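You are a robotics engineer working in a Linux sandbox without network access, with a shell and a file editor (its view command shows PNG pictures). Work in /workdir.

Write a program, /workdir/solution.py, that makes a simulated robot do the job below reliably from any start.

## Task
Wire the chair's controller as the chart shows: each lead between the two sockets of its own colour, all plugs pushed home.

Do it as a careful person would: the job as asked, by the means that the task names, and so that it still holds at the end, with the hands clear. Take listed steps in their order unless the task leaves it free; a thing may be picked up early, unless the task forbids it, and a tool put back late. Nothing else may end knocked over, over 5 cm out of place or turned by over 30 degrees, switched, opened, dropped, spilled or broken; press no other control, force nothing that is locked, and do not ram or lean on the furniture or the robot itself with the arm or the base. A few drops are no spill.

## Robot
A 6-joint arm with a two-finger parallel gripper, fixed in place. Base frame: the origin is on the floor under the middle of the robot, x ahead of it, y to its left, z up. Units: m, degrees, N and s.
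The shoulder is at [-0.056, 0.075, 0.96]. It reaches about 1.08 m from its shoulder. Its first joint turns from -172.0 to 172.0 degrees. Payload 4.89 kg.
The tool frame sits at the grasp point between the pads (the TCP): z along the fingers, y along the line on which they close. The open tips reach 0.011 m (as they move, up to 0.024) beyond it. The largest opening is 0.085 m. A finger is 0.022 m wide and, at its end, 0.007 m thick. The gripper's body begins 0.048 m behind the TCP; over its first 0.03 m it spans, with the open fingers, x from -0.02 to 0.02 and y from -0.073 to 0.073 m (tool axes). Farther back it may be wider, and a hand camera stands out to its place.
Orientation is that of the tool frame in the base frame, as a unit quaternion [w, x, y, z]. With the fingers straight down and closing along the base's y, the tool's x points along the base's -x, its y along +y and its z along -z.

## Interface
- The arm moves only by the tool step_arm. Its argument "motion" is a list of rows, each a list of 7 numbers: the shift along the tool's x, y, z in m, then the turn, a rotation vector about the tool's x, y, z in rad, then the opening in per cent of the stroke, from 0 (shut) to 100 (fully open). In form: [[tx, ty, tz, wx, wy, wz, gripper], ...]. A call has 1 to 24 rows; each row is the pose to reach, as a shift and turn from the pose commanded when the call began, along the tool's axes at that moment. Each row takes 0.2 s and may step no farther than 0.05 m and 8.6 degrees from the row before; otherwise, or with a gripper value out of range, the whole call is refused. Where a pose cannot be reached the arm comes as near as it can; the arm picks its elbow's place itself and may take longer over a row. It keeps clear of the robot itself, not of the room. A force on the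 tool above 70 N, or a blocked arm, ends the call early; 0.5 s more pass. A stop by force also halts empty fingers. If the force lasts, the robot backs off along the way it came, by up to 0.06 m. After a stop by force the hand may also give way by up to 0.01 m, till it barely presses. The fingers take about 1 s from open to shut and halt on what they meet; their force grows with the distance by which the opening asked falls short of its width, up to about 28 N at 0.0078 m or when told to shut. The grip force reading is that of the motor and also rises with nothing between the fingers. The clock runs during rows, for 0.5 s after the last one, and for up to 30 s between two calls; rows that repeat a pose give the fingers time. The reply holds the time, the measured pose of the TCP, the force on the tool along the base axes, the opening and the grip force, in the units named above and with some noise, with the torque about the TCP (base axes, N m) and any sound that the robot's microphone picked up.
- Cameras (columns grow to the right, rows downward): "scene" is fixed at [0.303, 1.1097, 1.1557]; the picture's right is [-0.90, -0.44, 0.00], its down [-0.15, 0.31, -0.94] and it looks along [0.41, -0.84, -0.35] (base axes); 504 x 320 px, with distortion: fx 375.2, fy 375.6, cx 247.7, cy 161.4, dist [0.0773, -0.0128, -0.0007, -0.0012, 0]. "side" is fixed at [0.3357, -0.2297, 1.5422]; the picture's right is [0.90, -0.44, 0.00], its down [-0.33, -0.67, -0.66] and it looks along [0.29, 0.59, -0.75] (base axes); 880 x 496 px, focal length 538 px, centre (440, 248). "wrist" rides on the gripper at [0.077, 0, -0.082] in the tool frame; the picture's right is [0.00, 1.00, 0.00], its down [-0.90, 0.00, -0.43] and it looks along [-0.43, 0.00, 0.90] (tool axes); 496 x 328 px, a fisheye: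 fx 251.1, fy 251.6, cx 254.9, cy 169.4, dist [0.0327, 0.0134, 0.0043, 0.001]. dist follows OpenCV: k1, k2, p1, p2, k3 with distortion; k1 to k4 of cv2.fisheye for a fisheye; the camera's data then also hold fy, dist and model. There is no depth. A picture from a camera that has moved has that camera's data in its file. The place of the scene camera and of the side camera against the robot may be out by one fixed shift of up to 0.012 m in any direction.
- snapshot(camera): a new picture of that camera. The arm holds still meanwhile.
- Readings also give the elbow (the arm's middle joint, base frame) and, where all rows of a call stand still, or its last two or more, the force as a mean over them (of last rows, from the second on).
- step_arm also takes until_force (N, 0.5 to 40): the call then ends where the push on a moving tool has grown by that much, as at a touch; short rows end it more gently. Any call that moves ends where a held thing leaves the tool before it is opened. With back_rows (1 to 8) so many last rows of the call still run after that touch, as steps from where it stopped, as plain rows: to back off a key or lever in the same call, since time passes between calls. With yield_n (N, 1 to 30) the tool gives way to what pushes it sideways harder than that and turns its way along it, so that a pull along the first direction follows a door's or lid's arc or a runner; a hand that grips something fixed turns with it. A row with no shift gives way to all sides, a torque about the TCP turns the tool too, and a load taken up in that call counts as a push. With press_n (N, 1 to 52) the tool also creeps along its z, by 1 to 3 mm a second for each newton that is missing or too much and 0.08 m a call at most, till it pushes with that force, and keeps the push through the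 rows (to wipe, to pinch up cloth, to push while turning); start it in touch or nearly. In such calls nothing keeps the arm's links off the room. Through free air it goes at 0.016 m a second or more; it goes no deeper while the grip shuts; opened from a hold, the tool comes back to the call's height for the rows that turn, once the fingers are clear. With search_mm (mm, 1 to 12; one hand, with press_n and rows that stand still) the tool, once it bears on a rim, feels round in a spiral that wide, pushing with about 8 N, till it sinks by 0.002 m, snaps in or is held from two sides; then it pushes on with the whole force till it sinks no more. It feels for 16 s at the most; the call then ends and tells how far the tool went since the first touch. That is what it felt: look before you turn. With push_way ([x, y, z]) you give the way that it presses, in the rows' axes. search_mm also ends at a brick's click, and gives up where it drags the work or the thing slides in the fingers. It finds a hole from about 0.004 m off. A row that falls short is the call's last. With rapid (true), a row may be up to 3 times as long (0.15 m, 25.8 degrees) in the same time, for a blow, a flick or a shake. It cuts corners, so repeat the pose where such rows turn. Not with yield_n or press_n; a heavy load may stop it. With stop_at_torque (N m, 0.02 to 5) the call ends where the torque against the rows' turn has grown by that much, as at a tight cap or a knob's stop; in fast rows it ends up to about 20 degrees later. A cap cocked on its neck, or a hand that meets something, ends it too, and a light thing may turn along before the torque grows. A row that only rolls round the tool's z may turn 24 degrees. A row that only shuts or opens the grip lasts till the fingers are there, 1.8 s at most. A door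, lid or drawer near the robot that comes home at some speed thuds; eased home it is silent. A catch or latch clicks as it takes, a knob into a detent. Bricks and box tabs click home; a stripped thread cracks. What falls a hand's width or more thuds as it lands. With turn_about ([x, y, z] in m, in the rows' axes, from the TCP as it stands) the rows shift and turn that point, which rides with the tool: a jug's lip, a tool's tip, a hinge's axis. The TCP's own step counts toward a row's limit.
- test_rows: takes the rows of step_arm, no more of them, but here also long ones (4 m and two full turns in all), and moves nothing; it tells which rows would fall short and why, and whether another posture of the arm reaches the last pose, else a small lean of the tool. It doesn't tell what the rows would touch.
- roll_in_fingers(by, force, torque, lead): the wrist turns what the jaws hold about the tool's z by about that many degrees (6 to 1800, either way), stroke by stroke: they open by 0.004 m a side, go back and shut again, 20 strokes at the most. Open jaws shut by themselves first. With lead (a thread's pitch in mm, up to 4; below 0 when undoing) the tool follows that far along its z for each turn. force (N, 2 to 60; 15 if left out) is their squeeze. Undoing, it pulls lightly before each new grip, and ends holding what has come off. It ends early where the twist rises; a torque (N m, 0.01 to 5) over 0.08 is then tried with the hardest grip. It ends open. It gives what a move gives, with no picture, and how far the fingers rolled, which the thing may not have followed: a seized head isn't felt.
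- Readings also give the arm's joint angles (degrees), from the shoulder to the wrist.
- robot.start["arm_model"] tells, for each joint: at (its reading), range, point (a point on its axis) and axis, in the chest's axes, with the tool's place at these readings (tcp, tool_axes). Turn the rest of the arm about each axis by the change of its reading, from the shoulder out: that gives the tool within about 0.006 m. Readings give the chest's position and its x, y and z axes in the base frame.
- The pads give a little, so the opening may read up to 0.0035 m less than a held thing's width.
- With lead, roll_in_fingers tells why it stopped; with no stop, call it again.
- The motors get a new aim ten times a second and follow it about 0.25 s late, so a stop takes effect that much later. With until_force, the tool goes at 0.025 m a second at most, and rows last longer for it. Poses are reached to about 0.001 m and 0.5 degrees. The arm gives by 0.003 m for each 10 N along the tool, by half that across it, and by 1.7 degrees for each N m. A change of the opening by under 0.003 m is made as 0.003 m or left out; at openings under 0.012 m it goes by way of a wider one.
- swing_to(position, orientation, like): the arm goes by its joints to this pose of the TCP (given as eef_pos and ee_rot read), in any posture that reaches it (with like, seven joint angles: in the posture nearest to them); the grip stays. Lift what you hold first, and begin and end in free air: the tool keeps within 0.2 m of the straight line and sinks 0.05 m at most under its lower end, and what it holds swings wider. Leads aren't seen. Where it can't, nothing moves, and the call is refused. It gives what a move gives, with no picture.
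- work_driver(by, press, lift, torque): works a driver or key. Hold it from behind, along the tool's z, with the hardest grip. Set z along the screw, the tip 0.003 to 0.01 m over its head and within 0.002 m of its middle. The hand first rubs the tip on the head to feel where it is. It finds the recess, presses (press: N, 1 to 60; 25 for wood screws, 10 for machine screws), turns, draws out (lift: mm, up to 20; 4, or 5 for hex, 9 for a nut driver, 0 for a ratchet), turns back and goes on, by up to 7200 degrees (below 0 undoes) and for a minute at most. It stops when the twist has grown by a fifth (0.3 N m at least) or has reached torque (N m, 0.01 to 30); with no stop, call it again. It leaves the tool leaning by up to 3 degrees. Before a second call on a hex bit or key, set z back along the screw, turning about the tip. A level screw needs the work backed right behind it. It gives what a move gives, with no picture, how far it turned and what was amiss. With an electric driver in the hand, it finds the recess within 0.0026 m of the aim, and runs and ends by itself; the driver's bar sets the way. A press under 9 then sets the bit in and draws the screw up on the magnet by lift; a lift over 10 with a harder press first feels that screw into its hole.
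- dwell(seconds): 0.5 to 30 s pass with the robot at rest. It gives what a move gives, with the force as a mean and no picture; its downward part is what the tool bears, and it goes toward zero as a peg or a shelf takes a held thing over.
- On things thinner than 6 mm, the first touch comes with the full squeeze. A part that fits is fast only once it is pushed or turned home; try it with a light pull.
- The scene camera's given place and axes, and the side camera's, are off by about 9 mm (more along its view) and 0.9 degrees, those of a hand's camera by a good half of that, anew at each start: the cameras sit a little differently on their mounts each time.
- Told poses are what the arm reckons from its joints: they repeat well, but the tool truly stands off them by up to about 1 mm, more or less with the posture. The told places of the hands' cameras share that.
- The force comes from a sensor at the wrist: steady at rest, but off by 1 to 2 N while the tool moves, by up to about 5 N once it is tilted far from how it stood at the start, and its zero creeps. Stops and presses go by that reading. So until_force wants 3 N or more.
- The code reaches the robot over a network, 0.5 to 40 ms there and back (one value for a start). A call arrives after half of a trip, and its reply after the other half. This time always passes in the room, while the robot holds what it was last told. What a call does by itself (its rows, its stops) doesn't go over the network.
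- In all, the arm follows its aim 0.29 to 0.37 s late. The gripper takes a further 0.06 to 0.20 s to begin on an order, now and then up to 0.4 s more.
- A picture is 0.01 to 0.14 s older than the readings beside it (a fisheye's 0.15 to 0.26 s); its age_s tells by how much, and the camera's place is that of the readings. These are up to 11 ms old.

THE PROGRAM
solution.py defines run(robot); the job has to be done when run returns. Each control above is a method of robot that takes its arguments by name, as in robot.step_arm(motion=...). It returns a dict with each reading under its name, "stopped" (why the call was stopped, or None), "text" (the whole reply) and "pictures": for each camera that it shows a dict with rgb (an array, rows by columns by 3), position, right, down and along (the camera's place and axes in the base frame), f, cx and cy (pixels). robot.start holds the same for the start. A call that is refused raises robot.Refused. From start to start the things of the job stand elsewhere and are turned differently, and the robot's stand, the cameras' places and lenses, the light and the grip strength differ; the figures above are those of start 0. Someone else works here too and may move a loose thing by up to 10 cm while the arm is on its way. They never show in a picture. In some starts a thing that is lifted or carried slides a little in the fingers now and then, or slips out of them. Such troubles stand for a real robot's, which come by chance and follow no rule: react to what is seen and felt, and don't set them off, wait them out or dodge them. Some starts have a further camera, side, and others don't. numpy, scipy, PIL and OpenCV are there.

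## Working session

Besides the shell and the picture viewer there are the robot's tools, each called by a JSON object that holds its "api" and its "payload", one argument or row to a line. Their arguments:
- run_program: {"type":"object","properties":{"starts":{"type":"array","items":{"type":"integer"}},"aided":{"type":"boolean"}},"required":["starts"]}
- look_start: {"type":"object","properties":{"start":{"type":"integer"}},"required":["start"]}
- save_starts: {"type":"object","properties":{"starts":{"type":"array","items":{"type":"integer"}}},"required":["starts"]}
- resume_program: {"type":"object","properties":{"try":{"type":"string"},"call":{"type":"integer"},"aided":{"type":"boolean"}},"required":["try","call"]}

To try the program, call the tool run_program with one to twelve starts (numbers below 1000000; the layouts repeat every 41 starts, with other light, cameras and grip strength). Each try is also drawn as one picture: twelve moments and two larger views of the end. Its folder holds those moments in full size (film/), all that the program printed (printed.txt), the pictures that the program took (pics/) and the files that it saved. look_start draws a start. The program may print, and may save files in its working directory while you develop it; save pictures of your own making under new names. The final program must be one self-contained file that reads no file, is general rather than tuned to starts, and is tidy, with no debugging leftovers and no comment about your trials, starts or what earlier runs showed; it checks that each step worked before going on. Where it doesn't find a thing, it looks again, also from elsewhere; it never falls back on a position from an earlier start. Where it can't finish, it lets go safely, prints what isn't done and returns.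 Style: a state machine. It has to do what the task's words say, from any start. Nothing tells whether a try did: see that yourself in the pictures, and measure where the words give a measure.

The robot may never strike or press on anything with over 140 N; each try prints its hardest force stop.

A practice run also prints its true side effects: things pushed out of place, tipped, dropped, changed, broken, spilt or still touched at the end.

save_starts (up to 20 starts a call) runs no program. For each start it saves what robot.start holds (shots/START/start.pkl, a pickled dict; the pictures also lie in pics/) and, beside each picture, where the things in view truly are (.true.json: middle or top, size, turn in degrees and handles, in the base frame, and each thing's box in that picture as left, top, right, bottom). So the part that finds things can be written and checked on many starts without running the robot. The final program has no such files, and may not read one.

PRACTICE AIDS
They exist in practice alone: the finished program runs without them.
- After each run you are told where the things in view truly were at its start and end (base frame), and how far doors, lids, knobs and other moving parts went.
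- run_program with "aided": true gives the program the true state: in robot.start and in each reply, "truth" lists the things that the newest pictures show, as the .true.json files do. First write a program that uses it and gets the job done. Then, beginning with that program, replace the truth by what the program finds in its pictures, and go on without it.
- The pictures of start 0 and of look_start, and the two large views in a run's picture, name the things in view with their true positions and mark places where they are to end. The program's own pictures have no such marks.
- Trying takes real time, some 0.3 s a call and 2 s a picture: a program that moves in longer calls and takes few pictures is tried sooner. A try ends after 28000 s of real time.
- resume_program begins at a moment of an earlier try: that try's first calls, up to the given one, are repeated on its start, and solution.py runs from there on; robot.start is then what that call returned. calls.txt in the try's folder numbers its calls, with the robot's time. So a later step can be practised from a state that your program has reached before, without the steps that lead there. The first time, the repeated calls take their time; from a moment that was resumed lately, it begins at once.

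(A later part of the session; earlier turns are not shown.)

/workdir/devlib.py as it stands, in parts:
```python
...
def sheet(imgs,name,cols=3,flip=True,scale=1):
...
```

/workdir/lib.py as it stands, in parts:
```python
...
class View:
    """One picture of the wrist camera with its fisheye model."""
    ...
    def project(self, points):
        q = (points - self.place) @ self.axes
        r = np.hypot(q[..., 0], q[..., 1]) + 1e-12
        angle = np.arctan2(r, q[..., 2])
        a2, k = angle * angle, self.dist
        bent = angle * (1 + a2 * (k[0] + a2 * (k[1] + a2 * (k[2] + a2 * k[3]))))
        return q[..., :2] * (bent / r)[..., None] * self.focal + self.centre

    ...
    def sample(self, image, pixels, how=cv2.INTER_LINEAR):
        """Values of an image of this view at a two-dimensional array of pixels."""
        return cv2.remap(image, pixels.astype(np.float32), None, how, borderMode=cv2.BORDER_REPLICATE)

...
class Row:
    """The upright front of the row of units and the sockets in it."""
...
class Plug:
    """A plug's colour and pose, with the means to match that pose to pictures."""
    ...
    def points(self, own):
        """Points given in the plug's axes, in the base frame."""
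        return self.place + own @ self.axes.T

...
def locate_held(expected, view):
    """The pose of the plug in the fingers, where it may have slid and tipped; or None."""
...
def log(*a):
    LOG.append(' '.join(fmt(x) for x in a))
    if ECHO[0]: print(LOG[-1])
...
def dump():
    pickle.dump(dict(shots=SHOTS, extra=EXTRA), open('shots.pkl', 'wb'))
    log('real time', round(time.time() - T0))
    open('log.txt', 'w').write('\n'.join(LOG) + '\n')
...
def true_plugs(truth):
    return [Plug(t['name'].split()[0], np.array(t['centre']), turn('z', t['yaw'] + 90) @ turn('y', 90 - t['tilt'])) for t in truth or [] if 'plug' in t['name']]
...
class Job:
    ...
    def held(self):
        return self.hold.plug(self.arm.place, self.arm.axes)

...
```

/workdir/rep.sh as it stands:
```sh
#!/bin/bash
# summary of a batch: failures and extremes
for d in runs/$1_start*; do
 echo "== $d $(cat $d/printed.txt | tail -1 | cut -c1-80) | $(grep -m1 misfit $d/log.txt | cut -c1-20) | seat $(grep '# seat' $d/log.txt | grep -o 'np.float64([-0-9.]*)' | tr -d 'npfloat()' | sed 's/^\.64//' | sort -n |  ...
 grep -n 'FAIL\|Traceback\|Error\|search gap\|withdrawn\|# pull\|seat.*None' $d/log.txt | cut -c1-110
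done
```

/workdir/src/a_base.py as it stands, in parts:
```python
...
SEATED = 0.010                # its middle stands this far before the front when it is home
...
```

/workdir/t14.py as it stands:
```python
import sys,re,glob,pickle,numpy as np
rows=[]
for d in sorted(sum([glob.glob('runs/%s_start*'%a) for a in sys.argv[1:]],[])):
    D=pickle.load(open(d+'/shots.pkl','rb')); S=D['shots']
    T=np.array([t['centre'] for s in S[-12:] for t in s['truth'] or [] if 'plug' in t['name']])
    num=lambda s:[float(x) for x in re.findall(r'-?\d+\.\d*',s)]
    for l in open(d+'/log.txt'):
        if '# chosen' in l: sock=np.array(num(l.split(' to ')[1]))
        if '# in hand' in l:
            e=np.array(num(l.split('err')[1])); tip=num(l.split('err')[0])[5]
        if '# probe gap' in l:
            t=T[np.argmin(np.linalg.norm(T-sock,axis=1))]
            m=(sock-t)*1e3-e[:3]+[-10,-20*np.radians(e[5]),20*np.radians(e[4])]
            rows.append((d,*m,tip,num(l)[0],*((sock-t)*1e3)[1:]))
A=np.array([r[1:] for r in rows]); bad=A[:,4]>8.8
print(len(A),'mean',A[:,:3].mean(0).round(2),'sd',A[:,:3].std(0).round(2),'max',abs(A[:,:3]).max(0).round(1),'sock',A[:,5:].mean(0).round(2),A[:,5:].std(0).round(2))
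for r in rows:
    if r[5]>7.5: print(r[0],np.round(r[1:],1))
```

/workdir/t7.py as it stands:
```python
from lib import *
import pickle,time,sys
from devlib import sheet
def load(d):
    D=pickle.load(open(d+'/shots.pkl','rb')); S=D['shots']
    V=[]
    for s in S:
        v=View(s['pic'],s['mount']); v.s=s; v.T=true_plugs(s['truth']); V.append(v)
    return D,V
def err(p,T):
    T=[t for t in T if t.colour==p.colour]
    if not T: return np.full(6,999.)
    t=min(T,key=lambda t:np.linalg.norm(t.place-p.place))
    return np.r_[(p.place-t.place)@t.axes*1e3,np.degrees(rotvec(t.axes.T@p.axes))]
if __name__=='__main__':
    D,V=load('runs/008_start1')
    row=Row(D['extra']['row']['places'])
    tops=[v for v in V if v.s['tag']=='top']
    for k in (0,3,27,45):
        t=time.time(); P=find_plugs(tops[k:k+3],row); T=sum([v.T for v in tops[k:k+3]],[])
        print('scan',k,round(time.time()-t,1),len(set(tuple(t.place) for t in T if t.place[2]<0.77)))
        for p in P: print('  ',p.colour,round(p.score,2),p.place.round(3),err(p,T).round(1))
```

{"api": "run_program", "payload": {
  "starts": [8,9,10,11,12,13,4,14],
  "aided": true
}}

```text
start 8: the program ran to its end; ended at 534 s after 359 calls; force stops 0; side effects: none; picture: runs/012_start8/film.png
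truly, at the start (base frame, m): red lead middle [0.494, 0.441, 0.743]; red plug middle [0.601, 0.361, 0.747], turned -104.0 degrees; red plug middle [0.625, 0.462, 0.747], turned -104.0 degrees; blue lead middle [0.599, 0.531, 0.743]; blue plug middle [0.707, 0.443, 0.747], turned -97.0 degrees; blue plug middle [0.719, 0.546, 0.747], turned -97.0 degrees; yellow lead middle [0.571, 0.234, 0.743]; yellow plug middle [0.673, 0.311, 0.747], turned -72.0 degrees; yellow plug middle [0.705, 0.212, 0.747], turned -72.0 degrees; green lead middle [0.488, 0.07, 0.743]; green plug middle [0.582, 0.164, 0.747], turned -68.0 degrees; green plug middle [0.621, 0.068, 0.747], turned -68.0 degrees; white lead middle [0.595, -0.175, 0.743]; white plug middle [0.689, -0.082, 0.747], turned -68.0 degrees; white plug middle [0.727, -0.179, 0.747], turned -68.0 degrees
truly, at the end (base frame, m): red lead middle [0.63, 0.387, 0.763]; red plug middle [0.75, 0.334, 0.782], turned -90.0 degrees; red plug middle [0.75, 0.445, 0.782], turned -90.0 degrees; blue lead middle [0.657, 0.447, 0.762]; blue plug middle [0.75, 0.293, 0.782], turned -90.0 degrees; blue plug middle [0.75, 0.585, 0.782], turned -90.0 degrees; yellow lead middle [0.631, 0.152, 0.762]; yellow plug middle [0.75, 0.208, 0.782], turned -90.0 degrees; yellow plug middle [0.75, 0.085, 0.782], turned -90.0 degrees; green lead middle [0.645, 0.123, 0.765]; green plug middle [0.75, 0.25, 0.782], turned -89.0 degrees; green plug middle [0.75, -0.008, 0.782], turned -91.0 degrees; white lead middle [0.646, 0.034, 0.768]; white plug middle [0.75, 0.166, 0.782], turned -90.0 degrees; white plug middle [0.75, -0.1, 0.782], turned -90.0 degrees; limit switch middle [0.956, 0.752, 0.753], turned -90.0 degrees
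All leads are wired.
1 534

start 9: the program ran to its end; ended at 766 s after 515 calls; force stops 0; side effects: none; picture: runs/012_start9/film.png
truly, at the start (base frame, m): red lead middle [0.571, 0.415, 0.745]; red plug middle [0.701, 0.429, 0.747], turned -61.0 degrees; red plug middle [0.655, 0.521, 0.747], turned -57.0 degrees; blue lead middle [0.542, 0.708, 0.743]; blue plug middle [0.606, 0.592, 0.747], turned -128.0 degrees; blue plug middle [0.67, 0.674, 0.747], turned -128.0 degrees; yellow lead middle [0.598, 0.315, 0.744]; yellow plug middle [0.73, 0.332, 0.747], turned -104.0 degrees; yellow plug middle [0.702, 0.233, 0.747], turned -107.0 degrees; green lead middle [0.614, 0.14, 0.744]; green plug middle [0.746, 0.187, 0.747], turned -104.0 degrees; green plug middle [0.721, 0.086, 0.747], turned -104.0 degrees; white lead middle [0.519, 0.018, 0.743]; white plug middle [0.61, 0.115, 0.747], turned -66.0 degrees; white plug middle [0.651, 0.019, 0.747], turned -67.0 degrees
truly, at the end (base frame, m): red lead middle [0.697, 0.398, 0.763]; red plug middle [0.8, 0.384, 0.782], turned -90.0 degrees; red plug middle [0.8, 0.495, 0.782], turned -90.0 degrees; blue lead middle [0.704, 0.489, 0.769]; blue plug middle [0.8, 0.343, 0.782], turned -90.0 degrees; blue plug middle [0.8, 0.636, 0.782], turned -90.0 degrees; yellow lead middle [0.695, 0.237, 0.762]; yellow plug middle [0.8, 0.259, 0.782], turned -91.0 degrees; yellow plug middle [0.8, 0.136, 0.782], turned -92.0 degrees; green lead middle [0.697, 0.166, 0.763]; green plug middle [0.8, 0.3, 0.782], turned -90.0 degrees; green plug middle [0.8, 0.043, 0.782], turned -90.0 degrees; white lead middle [0.697, 0.084, 0.766]; white plug middle [0.8, 0.216, 0.782], turned -90.0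 degrees; white plug middle [0.8, -0.05, 0.782], turned -90.0 degrees; limit switch middle [1.093, 0.759, 0.753], turned -92.0 degrees
All leads are wired.
6 766

start 10: the program ran to its end; ended at 520 s after 334 calls; force stops 0; side effects: none; picture: runs/012_start10/film.png
truly, at the start (base frame, m): red lead middle [0.61, 0.423, 0.743]; red plug middle [0.74, 0.399, 0.747], turned -78.0 degrees; red plug middle [0.718, 0.5, 0.747], turned -78.0 degrees; blue lead middle [0.589, 0.685, 0.743]; blue plug middle [0.671, 0.58, 0.747], turned -119.0 degrees; blue plug middle [0.721, 0.671, 0.747], turned -119.0 degrees; yellow lead middle [0.679, 0.352, 0.747]; yellow plug middle [0.766, 0.449, 0.747], turned -62.0 degrees; yellow plug middle [0.814, 0.357, 0.747], turned -62.0 degrees; green lead middle [0.574, 0.3, 0.743]; green plug middle [0.705, 0.277, 0.747], turned -123.0 degrees; green plug middle [0.648, 0.19, 0.747], turned -123.0 degrees; white lead middle [0.667, 0.079, 0.743]; white plug middle [0.799, 0.09, 0.747], turned -108.0 degrees; white plug middle [0.766, -0.009, 0.747], turned -108.0 degrees
truly, at the end (base frame, m): red lead middle [0.73, 0.437, 0.761]; red plug middle [0.85, 0.384, 0.782], turned -90.0 degrees; red plug middle [0.85, 0.495, 0.782], turned -90.0 degrees; blue lead middle [0.754, 0.489, 0.771]; blue plug middle [0.85, 0.342, 0.782], turned -90.0 degrees; blue plug middle [0.85, 0.635, 0.782], turned -90.0 degrees; yellow lead middle [0.731, 0.201, 0.763]; yellow plug middle [0.85, 0.258, 0.782], turned -90.0 degrees; yellow plug middle [0.85, 0.135, 0.782], turned -90.0 degrees; green lead middle [0.746, 0.172, 0.762]; green plug middle [0.85, 0.3, 0.782], turned -90.0 degrees; green plug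 middle [0.85, 0.042, 0.782], turned -90.0 degrees; white lead middle [0.749, 0.084, 0.761]; white plug middle [0.85, 0.216, 0.782], turned -90.0 degrees; white plug middle [0.85, -0.05, 0.782], turned -91.0 degrees
All leads are wired.
0 520

start 11: the program ran to its end; ended at 531 s after 362 calls; force stops 0; side effects: none; picture: runs/012_start11/film.png
truly, at the start (base frame, m): red lead middle [0.569, 0.302, 0.743]; red plug middle [0.693, 0.257, 0.747], turned -87.0 degrees; red plug middle [0.688, 0.36, 0.747], turned -87.0 degrees; blue lead middle [0.509, 0.642, 0.743]; blue plug middle [0.605, 0.55, 0.747], turned -111.0 degrees; blue plug middle [0.642, 0.647, 0.747], turned -111.0 degrees; yellow lead middle [0.572, 0.244, 0.744]; yellow plug middle [0.692, 0.299, 0.747], turned -89.0 degrees; yellow plug middle [0.695, 0.195, 0.747], turned -89.0 degrees; green lead middle [0.547, 0.096, 0.743]; green plug middle [0.677, 0.121, 0.747], turned -102.0 degrees; green plug middle [0.655, 0.02, 0.747], turned -102.0 degrees; white lead middle [0.562, -0.046, 0.743]; white plug middle [0.693, -0.067, 0.747], turned -122.0 degrees; white plug middle [0.638, -0.155, 0.747], turned -122.0 degrees
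truly, at the end (base frame, m): red lead middle [0.63, 0.392, 0.762]; red plug middle [0.75, 0.334, 0.782], turned -90.0 degrees; red plug middle [0.75, 0.445, 0.782], turned -90.0 degrees; blue lead middle [0.654, 0.439, 0.772]; blue plug middle [0.75, 0.292, 0.782], turned -90.0 degrees; blue plug middle [0.75, 0.585, 0.782], turned -90.0 degrees; yellow lead middle [0.631, 0.147, 0.761]; yellow plug middle [0.75, 0.208, 0.782], turned -90.0 degrees; yellow plug middle [0.75, 0.085, 0.782], turned -90.0 degrees; green lead middle [0.646, 0.122, 0.764]; green plug middle [0.75, 0.25, 0.782], turned -90.0 degrees; green plug middle [0.75, -0.008, 0.782], turned -90.0 degrees; white lead middle [0.647, 0.034, 0.769]; white plug middle [0.75, 0.166, 0.782], turned -89.0 degrees; white plug middle [0.75, -0.1, 0.782], turned -90.0 degrees
All leads are wired.
1 531

start 12: the program ran to its end; ended at 641 s after 415 calls; force stops 0; side effects: none; picture: runs/012_start12/film.png
truly, at the start (base frame, m): red lead middle [0.471, 0.396, 0.744]; red plug middle [0.602, 0.399, 0.747], turned -68.0 degrees; red plug middle [0.561, 0.499, 0.747], turned -61.0 degrees; blue lead middle [0.484, 0.494, 0.743]; blue plug middle [0.615, 0.459, 0.747], turned -81.0 degrees; blue plug middle [0.595, 0.561, 0.747], turned -81.0 degrees; yellow lead middle [0.463, 0.291, 0.745]; yellow plug middle [0.584, 0.337, 0.747], turned -93.0 degrees; yellow plug middle [0.586, 0.239, 0.747], turned -93.0 degrees; green lead middle [0.466, 0.193, 0.745]; green plug middle [0.568, 0.284, 0.747], turned -69.0 degrees; green plug middle [0.595, 0.184, 0.747], turned -72.0 degrees; white lead middle [0.505, -0.087, 0.743]; white plug middle [0.618, -0.018, 0.747],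 turned -82.0 degrees; white plug middle [0.633, -0.121, 0.747], turned -82.0 degrees
truly, at the end (base frame, m): red lead middle [0.58, 0.442, 0.762]; red plug middle [0.7, 0.384, 0.782], turned -90.0 degrees; red plug middle [0.7, 0.495, 0.782], turned -90.0 degrees; blue lead middle [0.605, 0.488, 0.769]; blue plug middle [0.7, 0.342, 0.782], turned -90.0 degrees; blue plug middle [0.7, 0.635, 0.782], turned -90.0 degrees; yellow lead middle [0.594, 0.173, 0.76]; yellow plug middle [0.7, 0.258, 0.782], turned -90.0 degrees; yellow plug middle [0.7, 0.135, 0.782], turned -90.0 degrees; green lead middle [0.596, 0.17, 0.763]; green plug middle [0.7, 0.3, 0.782], turned -89.0 degrees; green plug middle [0.7, 0.042, 0.782], turned -91.0 degrees; white lead middle [0.597, 0.084, 0.766]; white plug middle [0.7, 0.216, 0.782], turned -90.0 degrees; white plug middle [0.7, -0.05, 0.782], turned -90.0 degrees
All leads are wired.
3 640

start 13: the program ran to its end; ended at 508 s after 336 calls; force stops 0; side effects: none; picture: runs/012_start13/film.png
truly, at the start (base frame, m): red lead middle [0.652, 0.442, 0.743]; red plug middle [0.759, 0.364, 0.747], turned -103.0 degrees; red plug middle [0.783, 0.465, 0.747], turned -103.0 degrees; blue lead middle [0.648, 0.658, 0.743]; blue plug middle [0.72, 0.546, 0.747], turned -124.0 degrees; blue plug middle [0.778, 0.632, 0.747], turned -124.0 degrees; yellow lead middle [0.637, 0.299, 0.743]; yellow plug middle [0.769, 0.307, 0.747], turned -110.0 degrees; yellow plug middle [0.734, 0.209, 0.747], turned -110.0 degrees; green lead middle [0.688, 0.041, 0.743]; green plug middle [0.791, 0.123, 0.747], turned -75.0 degrees; green plug middle [0.819, 0.023, 0.747], turned -75.0 degrees; white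 lead middle [0.66, -0.168, 0.743]; white plug middle [0.761, -0.082, 0.747], turned -73.0 degrees; white plug middle [0.792, -0.182, 0.747], turned -73.0 degrees
truly, at the end (base frame, m): red lead middle [0.73, 0.388, 0.761]; red plug middle [0.85, 0.334, 0.782], turned -90.0 degrees; red plug middle [0.85, 0.445, 0.782], turned -90.0 degrees; blue lead middle [0.754, 0.438, 0.77]; blue plug middle [0.85, 0.292, 0.782], turned -90.0 degrees; blue plug middle [0.85, 0.585, 0.782], turned -90.0 degrees; yellow lead middle [0.731, 0.147, 0.761]; yellow plug middle [0.85, 0.208, 0.782], turned -90.0 degrees; yellow plug middle [0.85, 0.085, 0.782], turned -90.0 degrees; green lead middle [0.746, 0.122, 0.765]; green plug middle [0.85, 0.25, 0.782], turned -90.0 degrees; green plug middle [0.85, -0.008, 0.782], turned -90.0 degrees; white lead middle [0.747, 0.034, 0.768]; white plug middle [0.85, 0.166, 0.782], turned -90.0 degrees; white plug middle [0.85, -0.1, 0.782], turned -90.0 degrees; wiring chart middle [1.109, 0.336, 0.873], turned -93.0 degrees
All leads are wired.
0 508

start 4: the program ran to its end; ended at 587 s after 393 calls; force stops 0; side effects: none; picture: runs/012_start4/film.png
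truly, at the start (base frame, m): red lead middle [0.466, 0.285, 0.743]; red plug middle [0.594, 0.251, 0.747], turned -82.0 degrees; red plug middle [0.579, 0.354, 0.747], turned -82.0 degrees; blue lead middle [0.544, 0.495, 0.743]; blue plug middle [0.663, 0.437, 0.747], turned -93.0 degrees; blue plug middle [0.668, 0.541, 0.747], turned -93.0 degrees; yellow lead middle [0.469, 0.245, 0.744]; yellow plug middle [0.584, 0.311, 0.747], turned -83.0 degrees; yellow plug middle [0.597, 0.208, 0.747], turned -83.0 degrees; green lead middle [0.533, 0.104, 0.743]; green plug middle [0.65, 0.167, 0.747], turned -85.0 degrees; green plug middle [0.659, 0.063, 0.747], turned -85.0 degrees; white lead middle [0.401, 0.091, 0.743]; white plug middle [0.534, 0.095, 0.747], turned -111.0 degrees; white plug middle [0.495, -0.002, 0.747], turned -112.0 degrees
truly, at the end (base frame, m): red lead middle [0.58, 0.392, 0.762]; red plug middle [0.7, 0.334, 0.782], turned -90.0 degrees; red plug middle [0.7, 0.445, 0.782], turned -90.0 degrees; blue lead middle [0.606, 0.439, 0.764]; blue plug middle [0.7, 0.292, 0.782], turned -90.0 degrees; blue plug middle [0.7, 0.585, 0.782], turned -90.0 degrees; yellow lead middle [0.581, 0.151, 0.763]; yellow plug middle [0.7, 0.208, 0.782], turned -90.0 degrees; yellow plug middle [0.7, 0.085, 0.782], turned -90.0 degrees; green lead middle [0.597, 0.121, 0.761]; green plug middle [0.7, 0.25, 0.782], turned -90.0 degrees; green plug middle [0.7, -0.008, 0.782], turned -90.0 degrees; white lead middle [0.598, 0.034, 0.764]; white plug middle [0.7, 0.166, 0.782], turned -90.0 degrees; white plug middle [0.7, -0.1, 0.782], turned -90.0 degrees
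All leads are wired.
2 587

start 14: the program ran to its end; ended at 551 s after 375 calls; force stops 0; side effects: none; picture: runs/012_start14/film.png
truly, at the start (base frame, m): red lead middle [0.504, 0.381, 0.743]; red plug middle [0.61, 0.301, 0.747], turned -104.0 degrees; red plug middle [0.635, 0.402, 0.747], turned -104.0 degrees; blue lead middle [0.505, 0.564, 0.743]; blue plug middle [0.633, 0.53, 0.747], turned -82.0 degrees; blue plug middle [0.618, 0.633, 0.747], turned -82.0 degrees; yellow lead middle [0.467, 0.143, 0.745]; yellow plug middle [0.555, 0.243, 0.747], turned -65.0 degrees; yellow plug middle [0.6, 0.149, 0.747], turned -64.0 degrees; green lead middle [0.546, 0.131, 0.743]; green plug middle [0.665, 0.188, 0.747], turned -88.0 degrees; green plug middle [0.67, 0.084, 0.747], turned -89.0 degrees; white lead middle [0.42, 0.028, 0.743]; white plug middle [0.555, 0.029, 0.747], turned -108.0 degrees; white plug middle [0.511, -0.065, 0.747], turned -114.0 degrees
truly, at the end (base frame, m): red lead middle [0.58, 0.338, 0.761]; red plug middle [0.7, 0.284, 0.782], turned -90.0 degrees; red plug middle [0.7, 0.395, 0.782], turned -90.0 degrees; blue lead middle [0.604, 0.389, 0.771]; blue plug middle [0.7, 0.243, 0.782], turned -90.0 degrees; blue plug middle [0.7, 0.535, 0.782], turned -90.0 degrees; yellow lead middle [0.581, 0.101, 0.762]; yellow plug middle [0.7, 0.158, 0.782], turned -90.0 degrees; yellow plug middle [0.7, 0.035, 0.782], turned -90.0 degrees; green lead middle [0.597, 0.072, 0.761]; green plug middle [0.7, 0.2, 0.782], turned -90.0 degrees; green plug middle [0.7, -0.058, 0.782], turned -90.0 degrees; white lead middle [0.598, -0.016, 0.764]; white plug middle [0.7, 0.116, 0.782], turned -90.0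 degrees; white plug middle [0.7, -0.15, 0.782], turned -91.0 degrees; limit switch middle [0.993, 0.659, 0.753], turned -92.0 degrees
All leads are wired.
2 551
```

```bash
cd /workdir; cp solution.py tmp/sol_012.py; ./rep.sh 012; python3 t14.py 012; grep -c 'pop' runs/012_*/log.txt | grep -v ':0'; grep -h 'thud\|heard' runs/01[012]_*/log.txt | grep -o "heard: [a-z ,]*" | sort | uniq -c
```

```text
== runs/012_start10 0 520 |   # misfit 0.1598 [- | seat -0.7 1.0 
297:  # withdrawn 16.7521
== runs/012_start11 1 531 |   # misfit 0.1091 [  | seat -1.1 0.2 
455:  # withdrawn 18.4443
465:  # FAIL put down white
== runs/012_start12 3 640 |   # misfit 0.096 [ 4 | seat -1.0 0.2 
132:  # withdrawn 16.6818
142:  # FAIL put down yellow
172:  # pull 5.0352 {'k': 10, 'lean': 10, 'back': 0, 'cords': 0.75} [-0.0297  0.0602  0.    ]
184:  # FAIL pulled yellow
221:  # FAIL take yellow
382:  # withdrawn 17.5802
653:  # withdrawn 17.2248
663:  # search gap 4.6191 set()
== runs/012_start13 0 508 |   # misfit 0.137 [-1 | seat -0.2 1.4 
243:  # withdrawn 16.7545
== runs/012_start14 2 551 |   # misfit 0.132 [-2 | seat -0.7 0.8 
482:  # pull 1.4 {'k': 12, 'lean': 10, 'back': 0, 'cords': 0.0} [-0.0472  0.0264  0.    ]
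494:  # FAIL pulled yellow
566:  # pull 0.0486 {'k': 6, 'lean': 10, 'back': 0, 'cords': 0.0} [-0.0447  0.0052  0.    ]
578:  # FAIL pulled yellow
== runs/012_start4 2 587 |   # misfit 0.1354 [  | seat -0.2 1.3 
188:  # withdrawn 16.5307
341:  # pull 0.2874 {'k': 2, 'lean': 10, 'back': 0, 'cords': 0.0} [-0.0242 -0.0379  0.    ]
353:  # FAIL pulled white
451:  # withdrawn 17.2115
493:  # pull 0.5803 {'k': 6, 'lean': 10, 'back': 0, 'cords': 0.0} [-0.0567 -0.0196  0.    ]
505:  # FAIL pulled yellow
654:  # withdrawn 16.8346
== runs/012_start8 1 534 |   # misfit 0.1196 [  | seat -0.6 0.2 
188:  # withdrawn 17.2663
198:  # search gap 4.7443 set()
447:  # pull 0.2451 {'k': 3, 'lean': 10, 'back': 0, 'cords': 0.0} [-0.042  -0.0161  0.    ]
459:  # FAIL pulled red
== runs/012_start9 6 766 |   # misfit 0.1052 [- | seat -0.9 2.3 
235:  # FAIL lost red
491:  # FAIL put down white
515:  # pull 0.8858 {'k': 11, 'lean': 10, 'back': 0, 'cords': 0.0} [-0.077  -0.0369  0.    ]
527:  # FAIL pulled white
551:  # pull 0.2744 {'k': 10, 'lean': 10, 'back': 0, 'cords': 0.0} [-0.0772 -0.0366  0.    ]
563:  # FAIL pulled white
577:  # FAIL sticks out green
608:  # seat white None
614:  # seat green None
617:  # seat green None
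620:  # seat green None
623:  # seat blue None
632:  # seat blue None
708:  # pull 0.1669 {'k': 2, 'lean': 10, 'back': 0, 'cords': 0.0} [-0.0266 -0.0138  0.    ]
720:  # FAIL pulled green
91 mean [-0.38 -0.04 -0.02] sd [0.75 0.5  0.49] max [4.1 1.7 2.2] sock [0.46 0.09] [0.64 0.56]
runs/012_start10 [ 0.1 -0.2 -0.4 -0.5  9.7 -0.3  0.7]
runs/012_start11 [-0.4 -0.1 -0.8 -0.1  8.8  0.5  0.7]
runs/012_start12 [  1.4  -0.2  -0.7 -21.1   8.9   1.   -0.7]
runs/012_start12 [ 0.1  0.3 -0.9 -3.9  9.   0.8 -0.8]
runs/012_start12 [ 0.1 -0.  -0.3 -1.   9.3  1.  -0.7]
runs/012_start12 [ 0.2 -0.5  0.2 -0.2  9.5  1.  -0.7]
runs/012_start13 [-0.   0.  -0.2  0.8  9.9  0.6 -0.2]
runs/012_start4 [-0.5  0.3  0.   0.4  8.7  0.9 -0.5]
runs/012_start4 [-0.4 -0.4  0.1  0.2  9.6  0.6 -0.5]
runs/012_start4 [-0.4 -0.4 -0.8  0.   9.4  0.8 -0.7]
runs/012_start4 [-0.1  0.3 -0.4 -0.5  9.9  1.  -0.7]
runs/012_start8 [-0.1  0.9  0.  -0.2  9.7  0.6  0. ]
runs/012_start8 [ 0.3 -0.1 -0.1 -0.5  9.7  0.6  0. ]
runs/012_start9/log.txt:2
      3 heard: pop
    163 heard: snap
```

```bash
cd /workdir && F() { sed -n "$2p" runs/$1/log.txt | grep -v '^STATE' | sed 's/np.float64//g; s/stopped in row.*asked/FORCE/; s/; the commanded.*//' | cut -c1-175; }; F 012_start9 226,235; echo; F 012_start9 470,491; F 012_start9 513,527;  F 012_start9 549,578; python3 - <<'E'
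from t7 import *
S=pickle.load(open('runs/012_start9/shots.pkl','rb'))['shots']
print([(k,s['tag']) for k,s in enumerate(S) if s['tag'] in('lost','putdown','cord')])
k=[k for k,s in enumerate(S) if s['tag']=='putdown'][0]; c=[k for k,s in enumerate(S) if s['tag']=='cord']
sheet([S[j]['pic']['rgb'] for j in (k-2,k-1,k,c[0]-1,c[0],c[1]-1,c[1],c[1]+1,c[1]+4)],'tmp/a.png',3)
E
```

```text
  # short [-0.5464 -0.1879 -0.2866]
    mv 123 t 193.3 [0.7056, 0.4061, 0.7695] err [0.  0.  0.4] [0. 0. 0.] F [-0.  -0.7  0.9] w 0.0199  
    look 39 grip call 124
    mv 125 t 195.5 [0.6997, 0.4063, 0.811] err [  2.1   0.2 -16.3] [ 0. -0.  0.] F [-0.3  0.  -0.1] w 0. {'until_force': 6} ['stopped in row 2: the held thing left the tool
    look 40 lost call 126
    mv 127 t 197.3 [0.6997, 0.4063, 0.8111] err [0.  0.  0.1] [0. 0. 0.] F [-0.2 -0.1 -0.2] w 0.03  
    mv 128 t 199. [0.6999, 0.4062, 0.8611] err [ 0.2 -0.1 -0. ] [-0.1 -0.1 -0. ] F [ 0.   0.2 -0.5] w 0.03  
  # FAIL lost red

  # hover 0.7583 [0.6694 0.1241 0.7475] err [0.9 1.9 0.5][ 0.1 -0.2 -0.4]
  # grasp ((1.31), {'along': -0.005, 'lean': 20, 'yaw': 0, 'roll': 0, 'low': 0.3, 'high': 0.08})
    mv 257 t 391. [0.6563, 0.1215, 0.828] err [-0.4  0.3 -0.3] [-0.   0.2 -0.2] F [ 0.  -0.1  0.5] w 0.0281  
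    mv 258 t 392.5 [0.6572, 0.1217, 0.826] err [ 0.5  0.5 -0.3] [ 0.3 -0.3 -0.1] F [-0.3 -0.   0.5] w 0.0281  
    mv 259 t 395.5 [0.6567, 0.1208, 0.7713] err [-0.  -0.4  0. ] [-0.1  0.2  0.3] F [0.  0.2 1.2] w 0.0281 {'until_force': 5} 
  # short [-0.0145 -0.4394  0.0018]
    mv 260 t 397.2 [0.6566, 0.1208, 0.7717] err [-0.1  0.   0.4] [0.1 0.  0.1] F [-0.1 -0.2  1.8] w 0.0199  
    look 78 grip call 261
    mv 262 t 400.3 [0.6484, 0.1207, 0.8315] err [-0.2 -0.1 -0.3] [ 0. -0.  0.] F [ 2.9  0.  -1.5] w 0.0199 {'until_force': 6} 
    mv 263 t 406.8 [0.7595, 0.2172, 0.832] err [ 0.3 -0.5  0.1] [-0.  -0.2 -0.5] F [-0.4 -1.   0.6] w 0.0199 {'until_force': 6} 
    mv 264 t 408.9 [0.7706, 0.2177, 0.8064] err [ 0.4 -0.  -0.5] [-0.2  0.2  0.1] F [-0.3 -0.1  0.9] w 0.0199 {'until_force': 6} 
    look 79 held call 265
    look 80 putdown call 266
    mv 267 t 412.4 [0.7069, 0.2173, 0.8167] err [-0.4 -0.4  0.3] [0. 0. 0.] F [ 0.3 -0.4  0.5] w 0.0199 {'until_force': 6} 
    mv 268 t 415. [0.7067, 0.2174, 0.7717] err [-0.2  0.1  0.2] [0. 0. 0.] F [0.3 0.  2.2] w 0.0199 {'until_force': 4} 
    mv 269 t 416.5 [0.7067, 0.2174, 0.7718] err [0.  0.  0.1] [0. 0. 0.] F [ 0.  -0.1  1. ] w 0.03  
    mv 270 t 418.1 [0.7071, 0.2177, 0.8216] err [ 0.4  0.3 -0.2] [0. 0. 0.] F [ 0.2 -0.1  0.5] w 0.03  
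  # FAIL put down white
  # grasp ((4.5), {'along': -0.005, 'lean': 20, 'yaw': 0, 'roll': 0, 'low': 0.0, 'high': 0.98})
  # pull 0.8858 {'k': 11, 'lean': 10, 'back': 0, 'cords': 0.0} [-0.077  -0.0369  0.    ]
    mv 283 t 436.8 [0.6593, 0.1632, 0.8288] err [-0.1 -0.1  0.4] [ 0.1  0.1 -0.3] F [-0.2 -0.5  0.1] w 0.0161  
    mv 284 t 438.3 [0.6594, 0.1632, 0.8205] err [ 0.  -0.1 -0.1] [ 0.1  0.1 -0.3] F [-0.4 -0.1  0.3] w 0.0161  
    mv 285 t 441.3 [0.6598, 0.1631, 0.7655] err [ 0.4 -0.2 -0.1] [0.  0.  0.2] F [-0.1  0.1  1.4] w 0.0161 {'until_force': 5} 
  # short [ 0.4138 -0.2007 -0.0836]
    mv 286 t 443. [0.6598, 0.1631, 0.7655] err [0. 0. 0.] [0. 0. 0.] F [ 0.  -0.1  0.9] w 0.0043  
    look 86 cord call 287
    mv 288 t 444.3 [0.6595, 0.1632, 0.7689] err [-0.3  0.1 -0.6] [0. 0. 0.] F [ 0.1  0.  -0.3] w 0.0043  
    mv 289 t 446.1 [0.6393, 0.1547, 0.7695] err [56.8 28.4  0.6] [ 0.1 -0.2 -0. ] F [1.2 0.1 0.6] w 0.0043 {'until_force': 6} ["FORCE
    mv 290 t 447.4 [0.6402, 0.1541, 0.7668] err [ 0.9 -0.6  0.3] [0. 0. 0.] F [1.4 0.8 1.3] w 0.0043 {'until_force': 4} 
    mv 291 t 448.9 [0.6402, 0.1541, 0.7661] err [ 0.   0.  -0.7] [0. 0. 0.] F [0.6 0.3 0.8] w 0.0163  
    mv 292 t 450.5 [0.6397, 0.1538, 0.8165] err [-0.5 -0.3  0.4] [0. 0. 0.] F [ 0.5 -0.4  0. ] w 0.0163  
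  # FAIL pulled white
  # grasp ((4.8), {'along': -0.005, 'lean': 20, 'yaw': 0, 'roll': 0, 'low': 0.36, 'high': 0.8})
  # pull 0.2744 {'k': 10, 'lean': 10, 'back': 0, 'cords': 0.0} [-0.0772 -0.0366  0.    ]
    mv 305 t 468.4 [0.6491, 0.1503, 0.8284] err [-0.6  0.3  0. ] [-0.2 -0.1 -0.2] F [-0.2 -0.   0.2] w 0.0163  
    mv 306 t 469.9 [0.6498, 0.1495, 0.8203] err [ 0.1 -0.5 -0.3] [-0.2 -0.1 -0.2] F [-0.4 -0.3  0.3] w 0.0163  
    mv 307 t 472.9 [0.6497, 0.1501, 0.7658] err [-0.   0.1  0.2] [0.2 0.2 0.4] F [-0.2 -0.2  1. ] w 0.0163 {'until_force': 5} 
  # short [-0.0374  0.0955  0.2164]
    mv 308 t 474.8 [0.6497, 0.1502, 0.7658] err [0.  0.1 0. ] [0. 0. 0.] F [ 0.  -0.1  0.8] w 0.0043  
    look 92 cord call 309
    mv 310 t 476.1 [0.6497, 0.1501, 0.7698] err [ 0.  -0.1  0. ] [0. 0. 0.] F [-0.6 -0.2 -0.2] w 0.0043  
    mv 311 t 479.5 [0.5972, 0.1246, 0.7704] err [24.7 11.1  0.6] [-0.1 -0.7  0.2] F [ 2.4 -1.5  0.4] w 0.0043 {'until_force': 6} ['heard: pop', "FORCE
    mv 312 t 480.7 [0.5974, 0.1251, 0.7672] err [ 0.2  0.5 -0.2] [ 0.2  0.4 -0.4] F [ 3.2 -1.5  1.1] w 0.0043 {'until_force': 4} 
    mv 313 t 482.8 [0.5974, 0.1256, 0.7672] err [0.  0.5 0. ] [-0.2 -0.1  0.2] F [ 0.6 -0.8  0.5] w 0.0163  
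    mv 314 t 484.5 [0.596, 0.1249, 0.8165] err [-1.4 -0.7 -0.7] [0. 0. 0.] F [ 0.1 -0.1 -0.2] w 0.0163  
  # FAIL pulled white
    mv 315 t 485.5 [0.5966, 0.1252, 0.8529] err [ 0.6  0.3 -0.2] [ 0.3  0.2 -0.5] F [-0.4 -0.3 -0.3] w 0.0504  
    mv 316 t 488. [0.7755, -0.0481, 0.858] err [0.  0.2 0.5] [-0.2 -0.   0.4] F [-0.3  0.1  1. ] w 0.0504  
    look 93 seat call 317
  # seat white (0.9, (-0.1), 'err [0.6 1.9 0.6][-0.1  0.8 -0.1]')
    mv 318 t 489.7 [0.7764, 0.0442, 0.8576] err [1.  0.5 0.1] [ 0.   0.2 -0.1] F [-0.1 -0.2  0.4] w 0.0504  
    look 94 seat call 319
  # seat green (0.98, (2.3), 'err [-0.   1.9  1.5][0.3 2.4 1.8]')
    mv 320 t 491. [0.776, 0.0435, 0.8577] err [ 0.6 -0.2  0.2] [ 0.1  0.2 -0.1] F [ 0.  -0.1  0.8] w 0.0504  
    look 95 seat call 321
  # seat green (0.99, (2.3), 'err [-0.1  1.8  1.5][0.2 2.3 1.4]')
  # FAIL sticks out green
[(40, 'lost'), (80, 'putdown'), (86, 'cord'), (92, 'cord'), (122, 'cord')]
```

View /workdir/tmp/a.png

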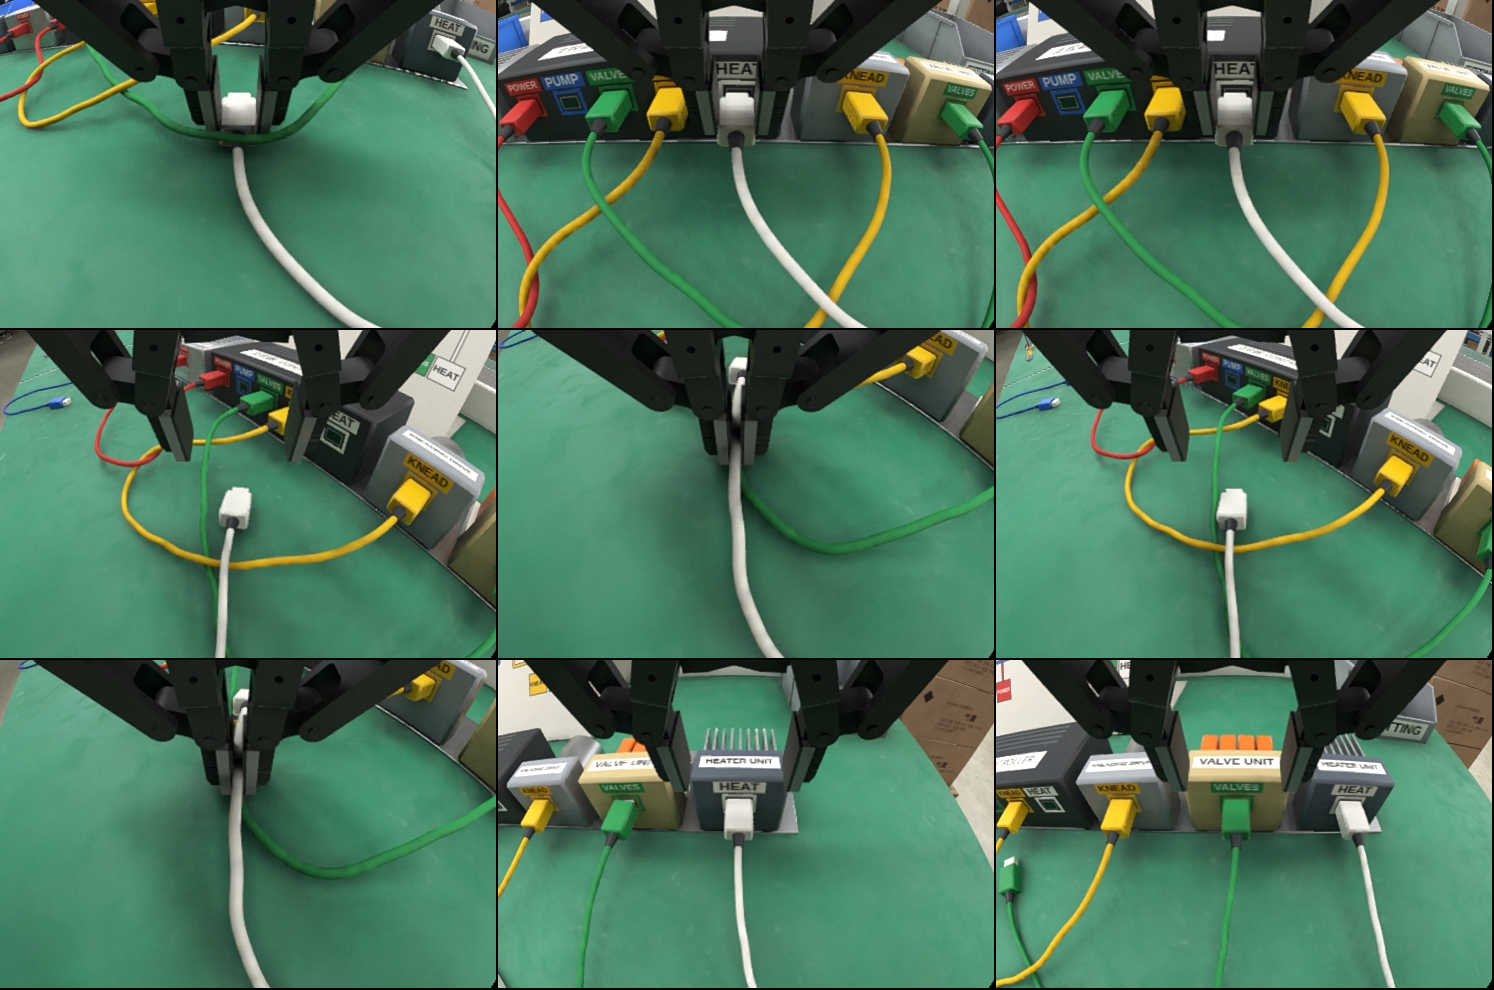

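```bash
cd /workdir && cat > t15.py <<'E'
from t7 import *
import glob,os
def cases(runs):
    out=[]
    for d in sorted(sum([glob.glob('runs/%s_start*'%a) for a in runs],[])):
        D=pickle.load(open(d+'/shots.pkl','rb')); S=D['shots']
        row=Row(D['extra']['row']['places'])
        for k,s in enumerate(S):
            if s['tag']=='held' and S[k-1]['tag']!='nosnap':
                c,p=min(D['extra']['row']['sockets'],key=lambda x:abs(x[1][1]-s['place'][1]))
                out.append((d,k,s,c,p,row))
    return out
if __name__=='__main__':
    if len(sys.argv)>1: pickle.dump([(d,k,s,c,p,r.places) for d,k,s,c,p,r in cases(sys.argv[1:])],open('tmp/held.pkl','wb'))
    R={}; ims=[]
    for d,k,s,c,p,places in pickle.load(open('tmp/held.pkl','rb')):
        row=Row(places); v=View(s['pic'],s['mount']); T=true_plugs(s['truth'])
        e=Plug(c,p-(SEATED+0.017)*row.into,row.axes,'held')
        f=locate_held(e,v)
        er=err(f,T) if f else np.full(6,np.nan)
        R.setdefault(c,[]).append([f.score if f else np.nan,*er[[0,2,4]]])
        if not f or f.score<0.55 or abs(er[2])>1.5 or abs(er[4])>2.5:
            print(d,k,c,f and round(f.score,2),er.round(1),'tip',err(e,T)[[0,2,4]].round(1))
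            px=tuple(map(float,v.project(e.place)+[0,-10]))
            ims+=[cv2.getRectSubPix(x,(90,110),px) for x in (v.image,255*np.stack([v.maps['white'],v.maps[c],v.maps['black']],-1).astype(np.float32))]
    for c,r in R.items(): r=np.array(r); print(c,len(r),np.nanmean(r,0).round(2),np.nanstd(r,0).round(2))
    sheet(ims,'tmp/a.png',8,scale=2)
E
python3 t15.py 010 011 012
```

```text
runs/011_start4 63 yellow 0.44 [ 0.4  1.4  1.   0.  -0.7 -0. ] tip [0.5 1.2 0. ]
runs/011_start6 42 white None [nan nan nan nan nan nan] tip [0.3 0.1 1. ]
runs/011_start7 22 yellow 0.98 [-1.5  0.8  2.2 -0.1  2.6  0.1] tip [ 0.8  1.  20. ]
runs/012_start11 64 white 0.57 [ 2.1  2.6  3.7 -0.   7.1  0.1] tip [-0.   0.6  0. ]
runs/012_start11 72 white 0.67 [ 2.6 -0.   5.3 -0.  15.3  0. ] tip [0.8 1.8 4. ]
runs/012_start12 24 yellow 0.96 [-2.4  0.8  1.   0.3  3.   1.1] tip [-1.8  1.2 24. ]
runs/012_start9 79 white None [nan nan nan nan nan nan] tip [-3.7  0.6  0. ]
yellow 34 [0.91 0.13 0.34 0.2 ] [0.08 1.01 0.64 0.85]
red 32 [0.92 0.44 0.22 0.12] [0.02 0.68 0.63 0.62]
green 34 [ 0.91  0.72  0.05 -0.09] [0.06 0.66 0.57 0.63]
white 36 [0.69 0.47 0.4  0.44] [0.06 1.   1.16 2.91]
blue 32 [0.91 0.45 0.05 0.04] [0.05 0.77 0.66 0.7 ]
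```

View /workdir/tmp/a.png

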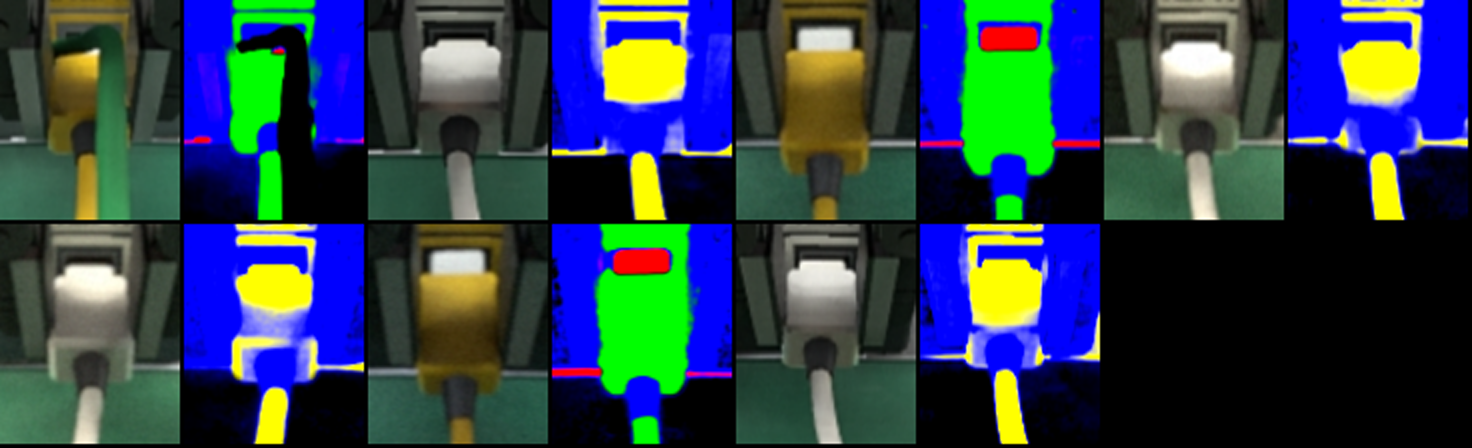

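```bash
cd /workdir && cat > t16.py <<'E'
from t7 import *
rows=[]
for d,k,s,c,p,places in pickle.load(open('tmp/held.pkl','rb')):
    if c!='white': continue
    v=View(s['pic'],s['mount']); t=min([t for t in true_plugs(s['truth']) if t.colour==c],key=lambda t:np.linalg.norm(t.place-p))
    f=locate_held(Plug(c,t.place,t.axes,'held'),v)
    if f is not None: t.place[1]=f.place[1]
    im=v.image; px=im[::3,::3].reshape(-1,3); r,g,b=px.T; be=np.median(px[(g>1.25*r)&(g>1.05*b)&(g>50)],0)
    L=np.log((cv2.GaussianBlur(im,(0,0),0.7)+3)/(be+3)).astype(np.float32)
    def at(*P):
        l=v.sample(L,v.project(t.points(np.array([P]))))[0].mean(0); return [l[0]-l[1],l[2]-l[1],l[1]]
    rows.append([at((-.02,.007,-.002),(-.02,-.007,-.002)),at((-.016,.003,.007),(-.016,-.003,.007)),at((-.008,.003,.007),(-.008,-.003,.007)),at((.006,0,.007)),at((-.025,0,.0038)),at((-.01,.0125,.008),(-.01,-.0125,.008)),at((0.026,0,.003))])
A=np.array(rows)
for n,a in zip('rear toprear topmid topfront boot pad socket'.split(),A.transpose(1,0,2)): print(n,a.mean(0).round(2),a.min(0).round(2),a.max(0).round(2))
print('rear-boot',np.sort(A[:,0,2]-A[:,4,2]).round(2)[[0,1,-1]],'toprear-boot',np.sort(A[:,1,2]-A[:,4,2]).round(2)[[0,1,-1]],'pad-boot',np.sort(A[:,5,2]-A[:,4,2]).round(2)[[0,1,-1]])
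E
python3 t16.py
```

```text
rear [ 0.5  0.1 -0.4] [ 0.42  0.05 -0.55] [ 0.63  0.13 -0.25]
toprear [ 0.62  0.2  -0.14] [ 0.58  0.17 -0.38] [0.67 0.23 0.54]
topmid [0.62 0.2  0.01] [ 0.58  0.17 -0.38] [0.66 0.23 0.61]
topfront [0.6  0.23 0.53] [0.55 0.2  0.19] [0.66 0.33 0.66]
boot [ 0.58  0.26 -1.29] [ 0.53  0.23 -1.48] [ 0.64  0.29 -0.71]
pad [ 0.4   0.09 -1.04] [ 0.29  0.04 -1.37] [ 0.48  0.15 -0.73]
socket [ 0.6   0.12 -1.44] [ 0.5   0.   -2.47] [0.79 0.26 0.43]
rear-boot [0.16 0.7  1.1 ] toprear-boot [0.79 0.85 1.86] pad-boot [-0.66 -0.2   0.45]
```

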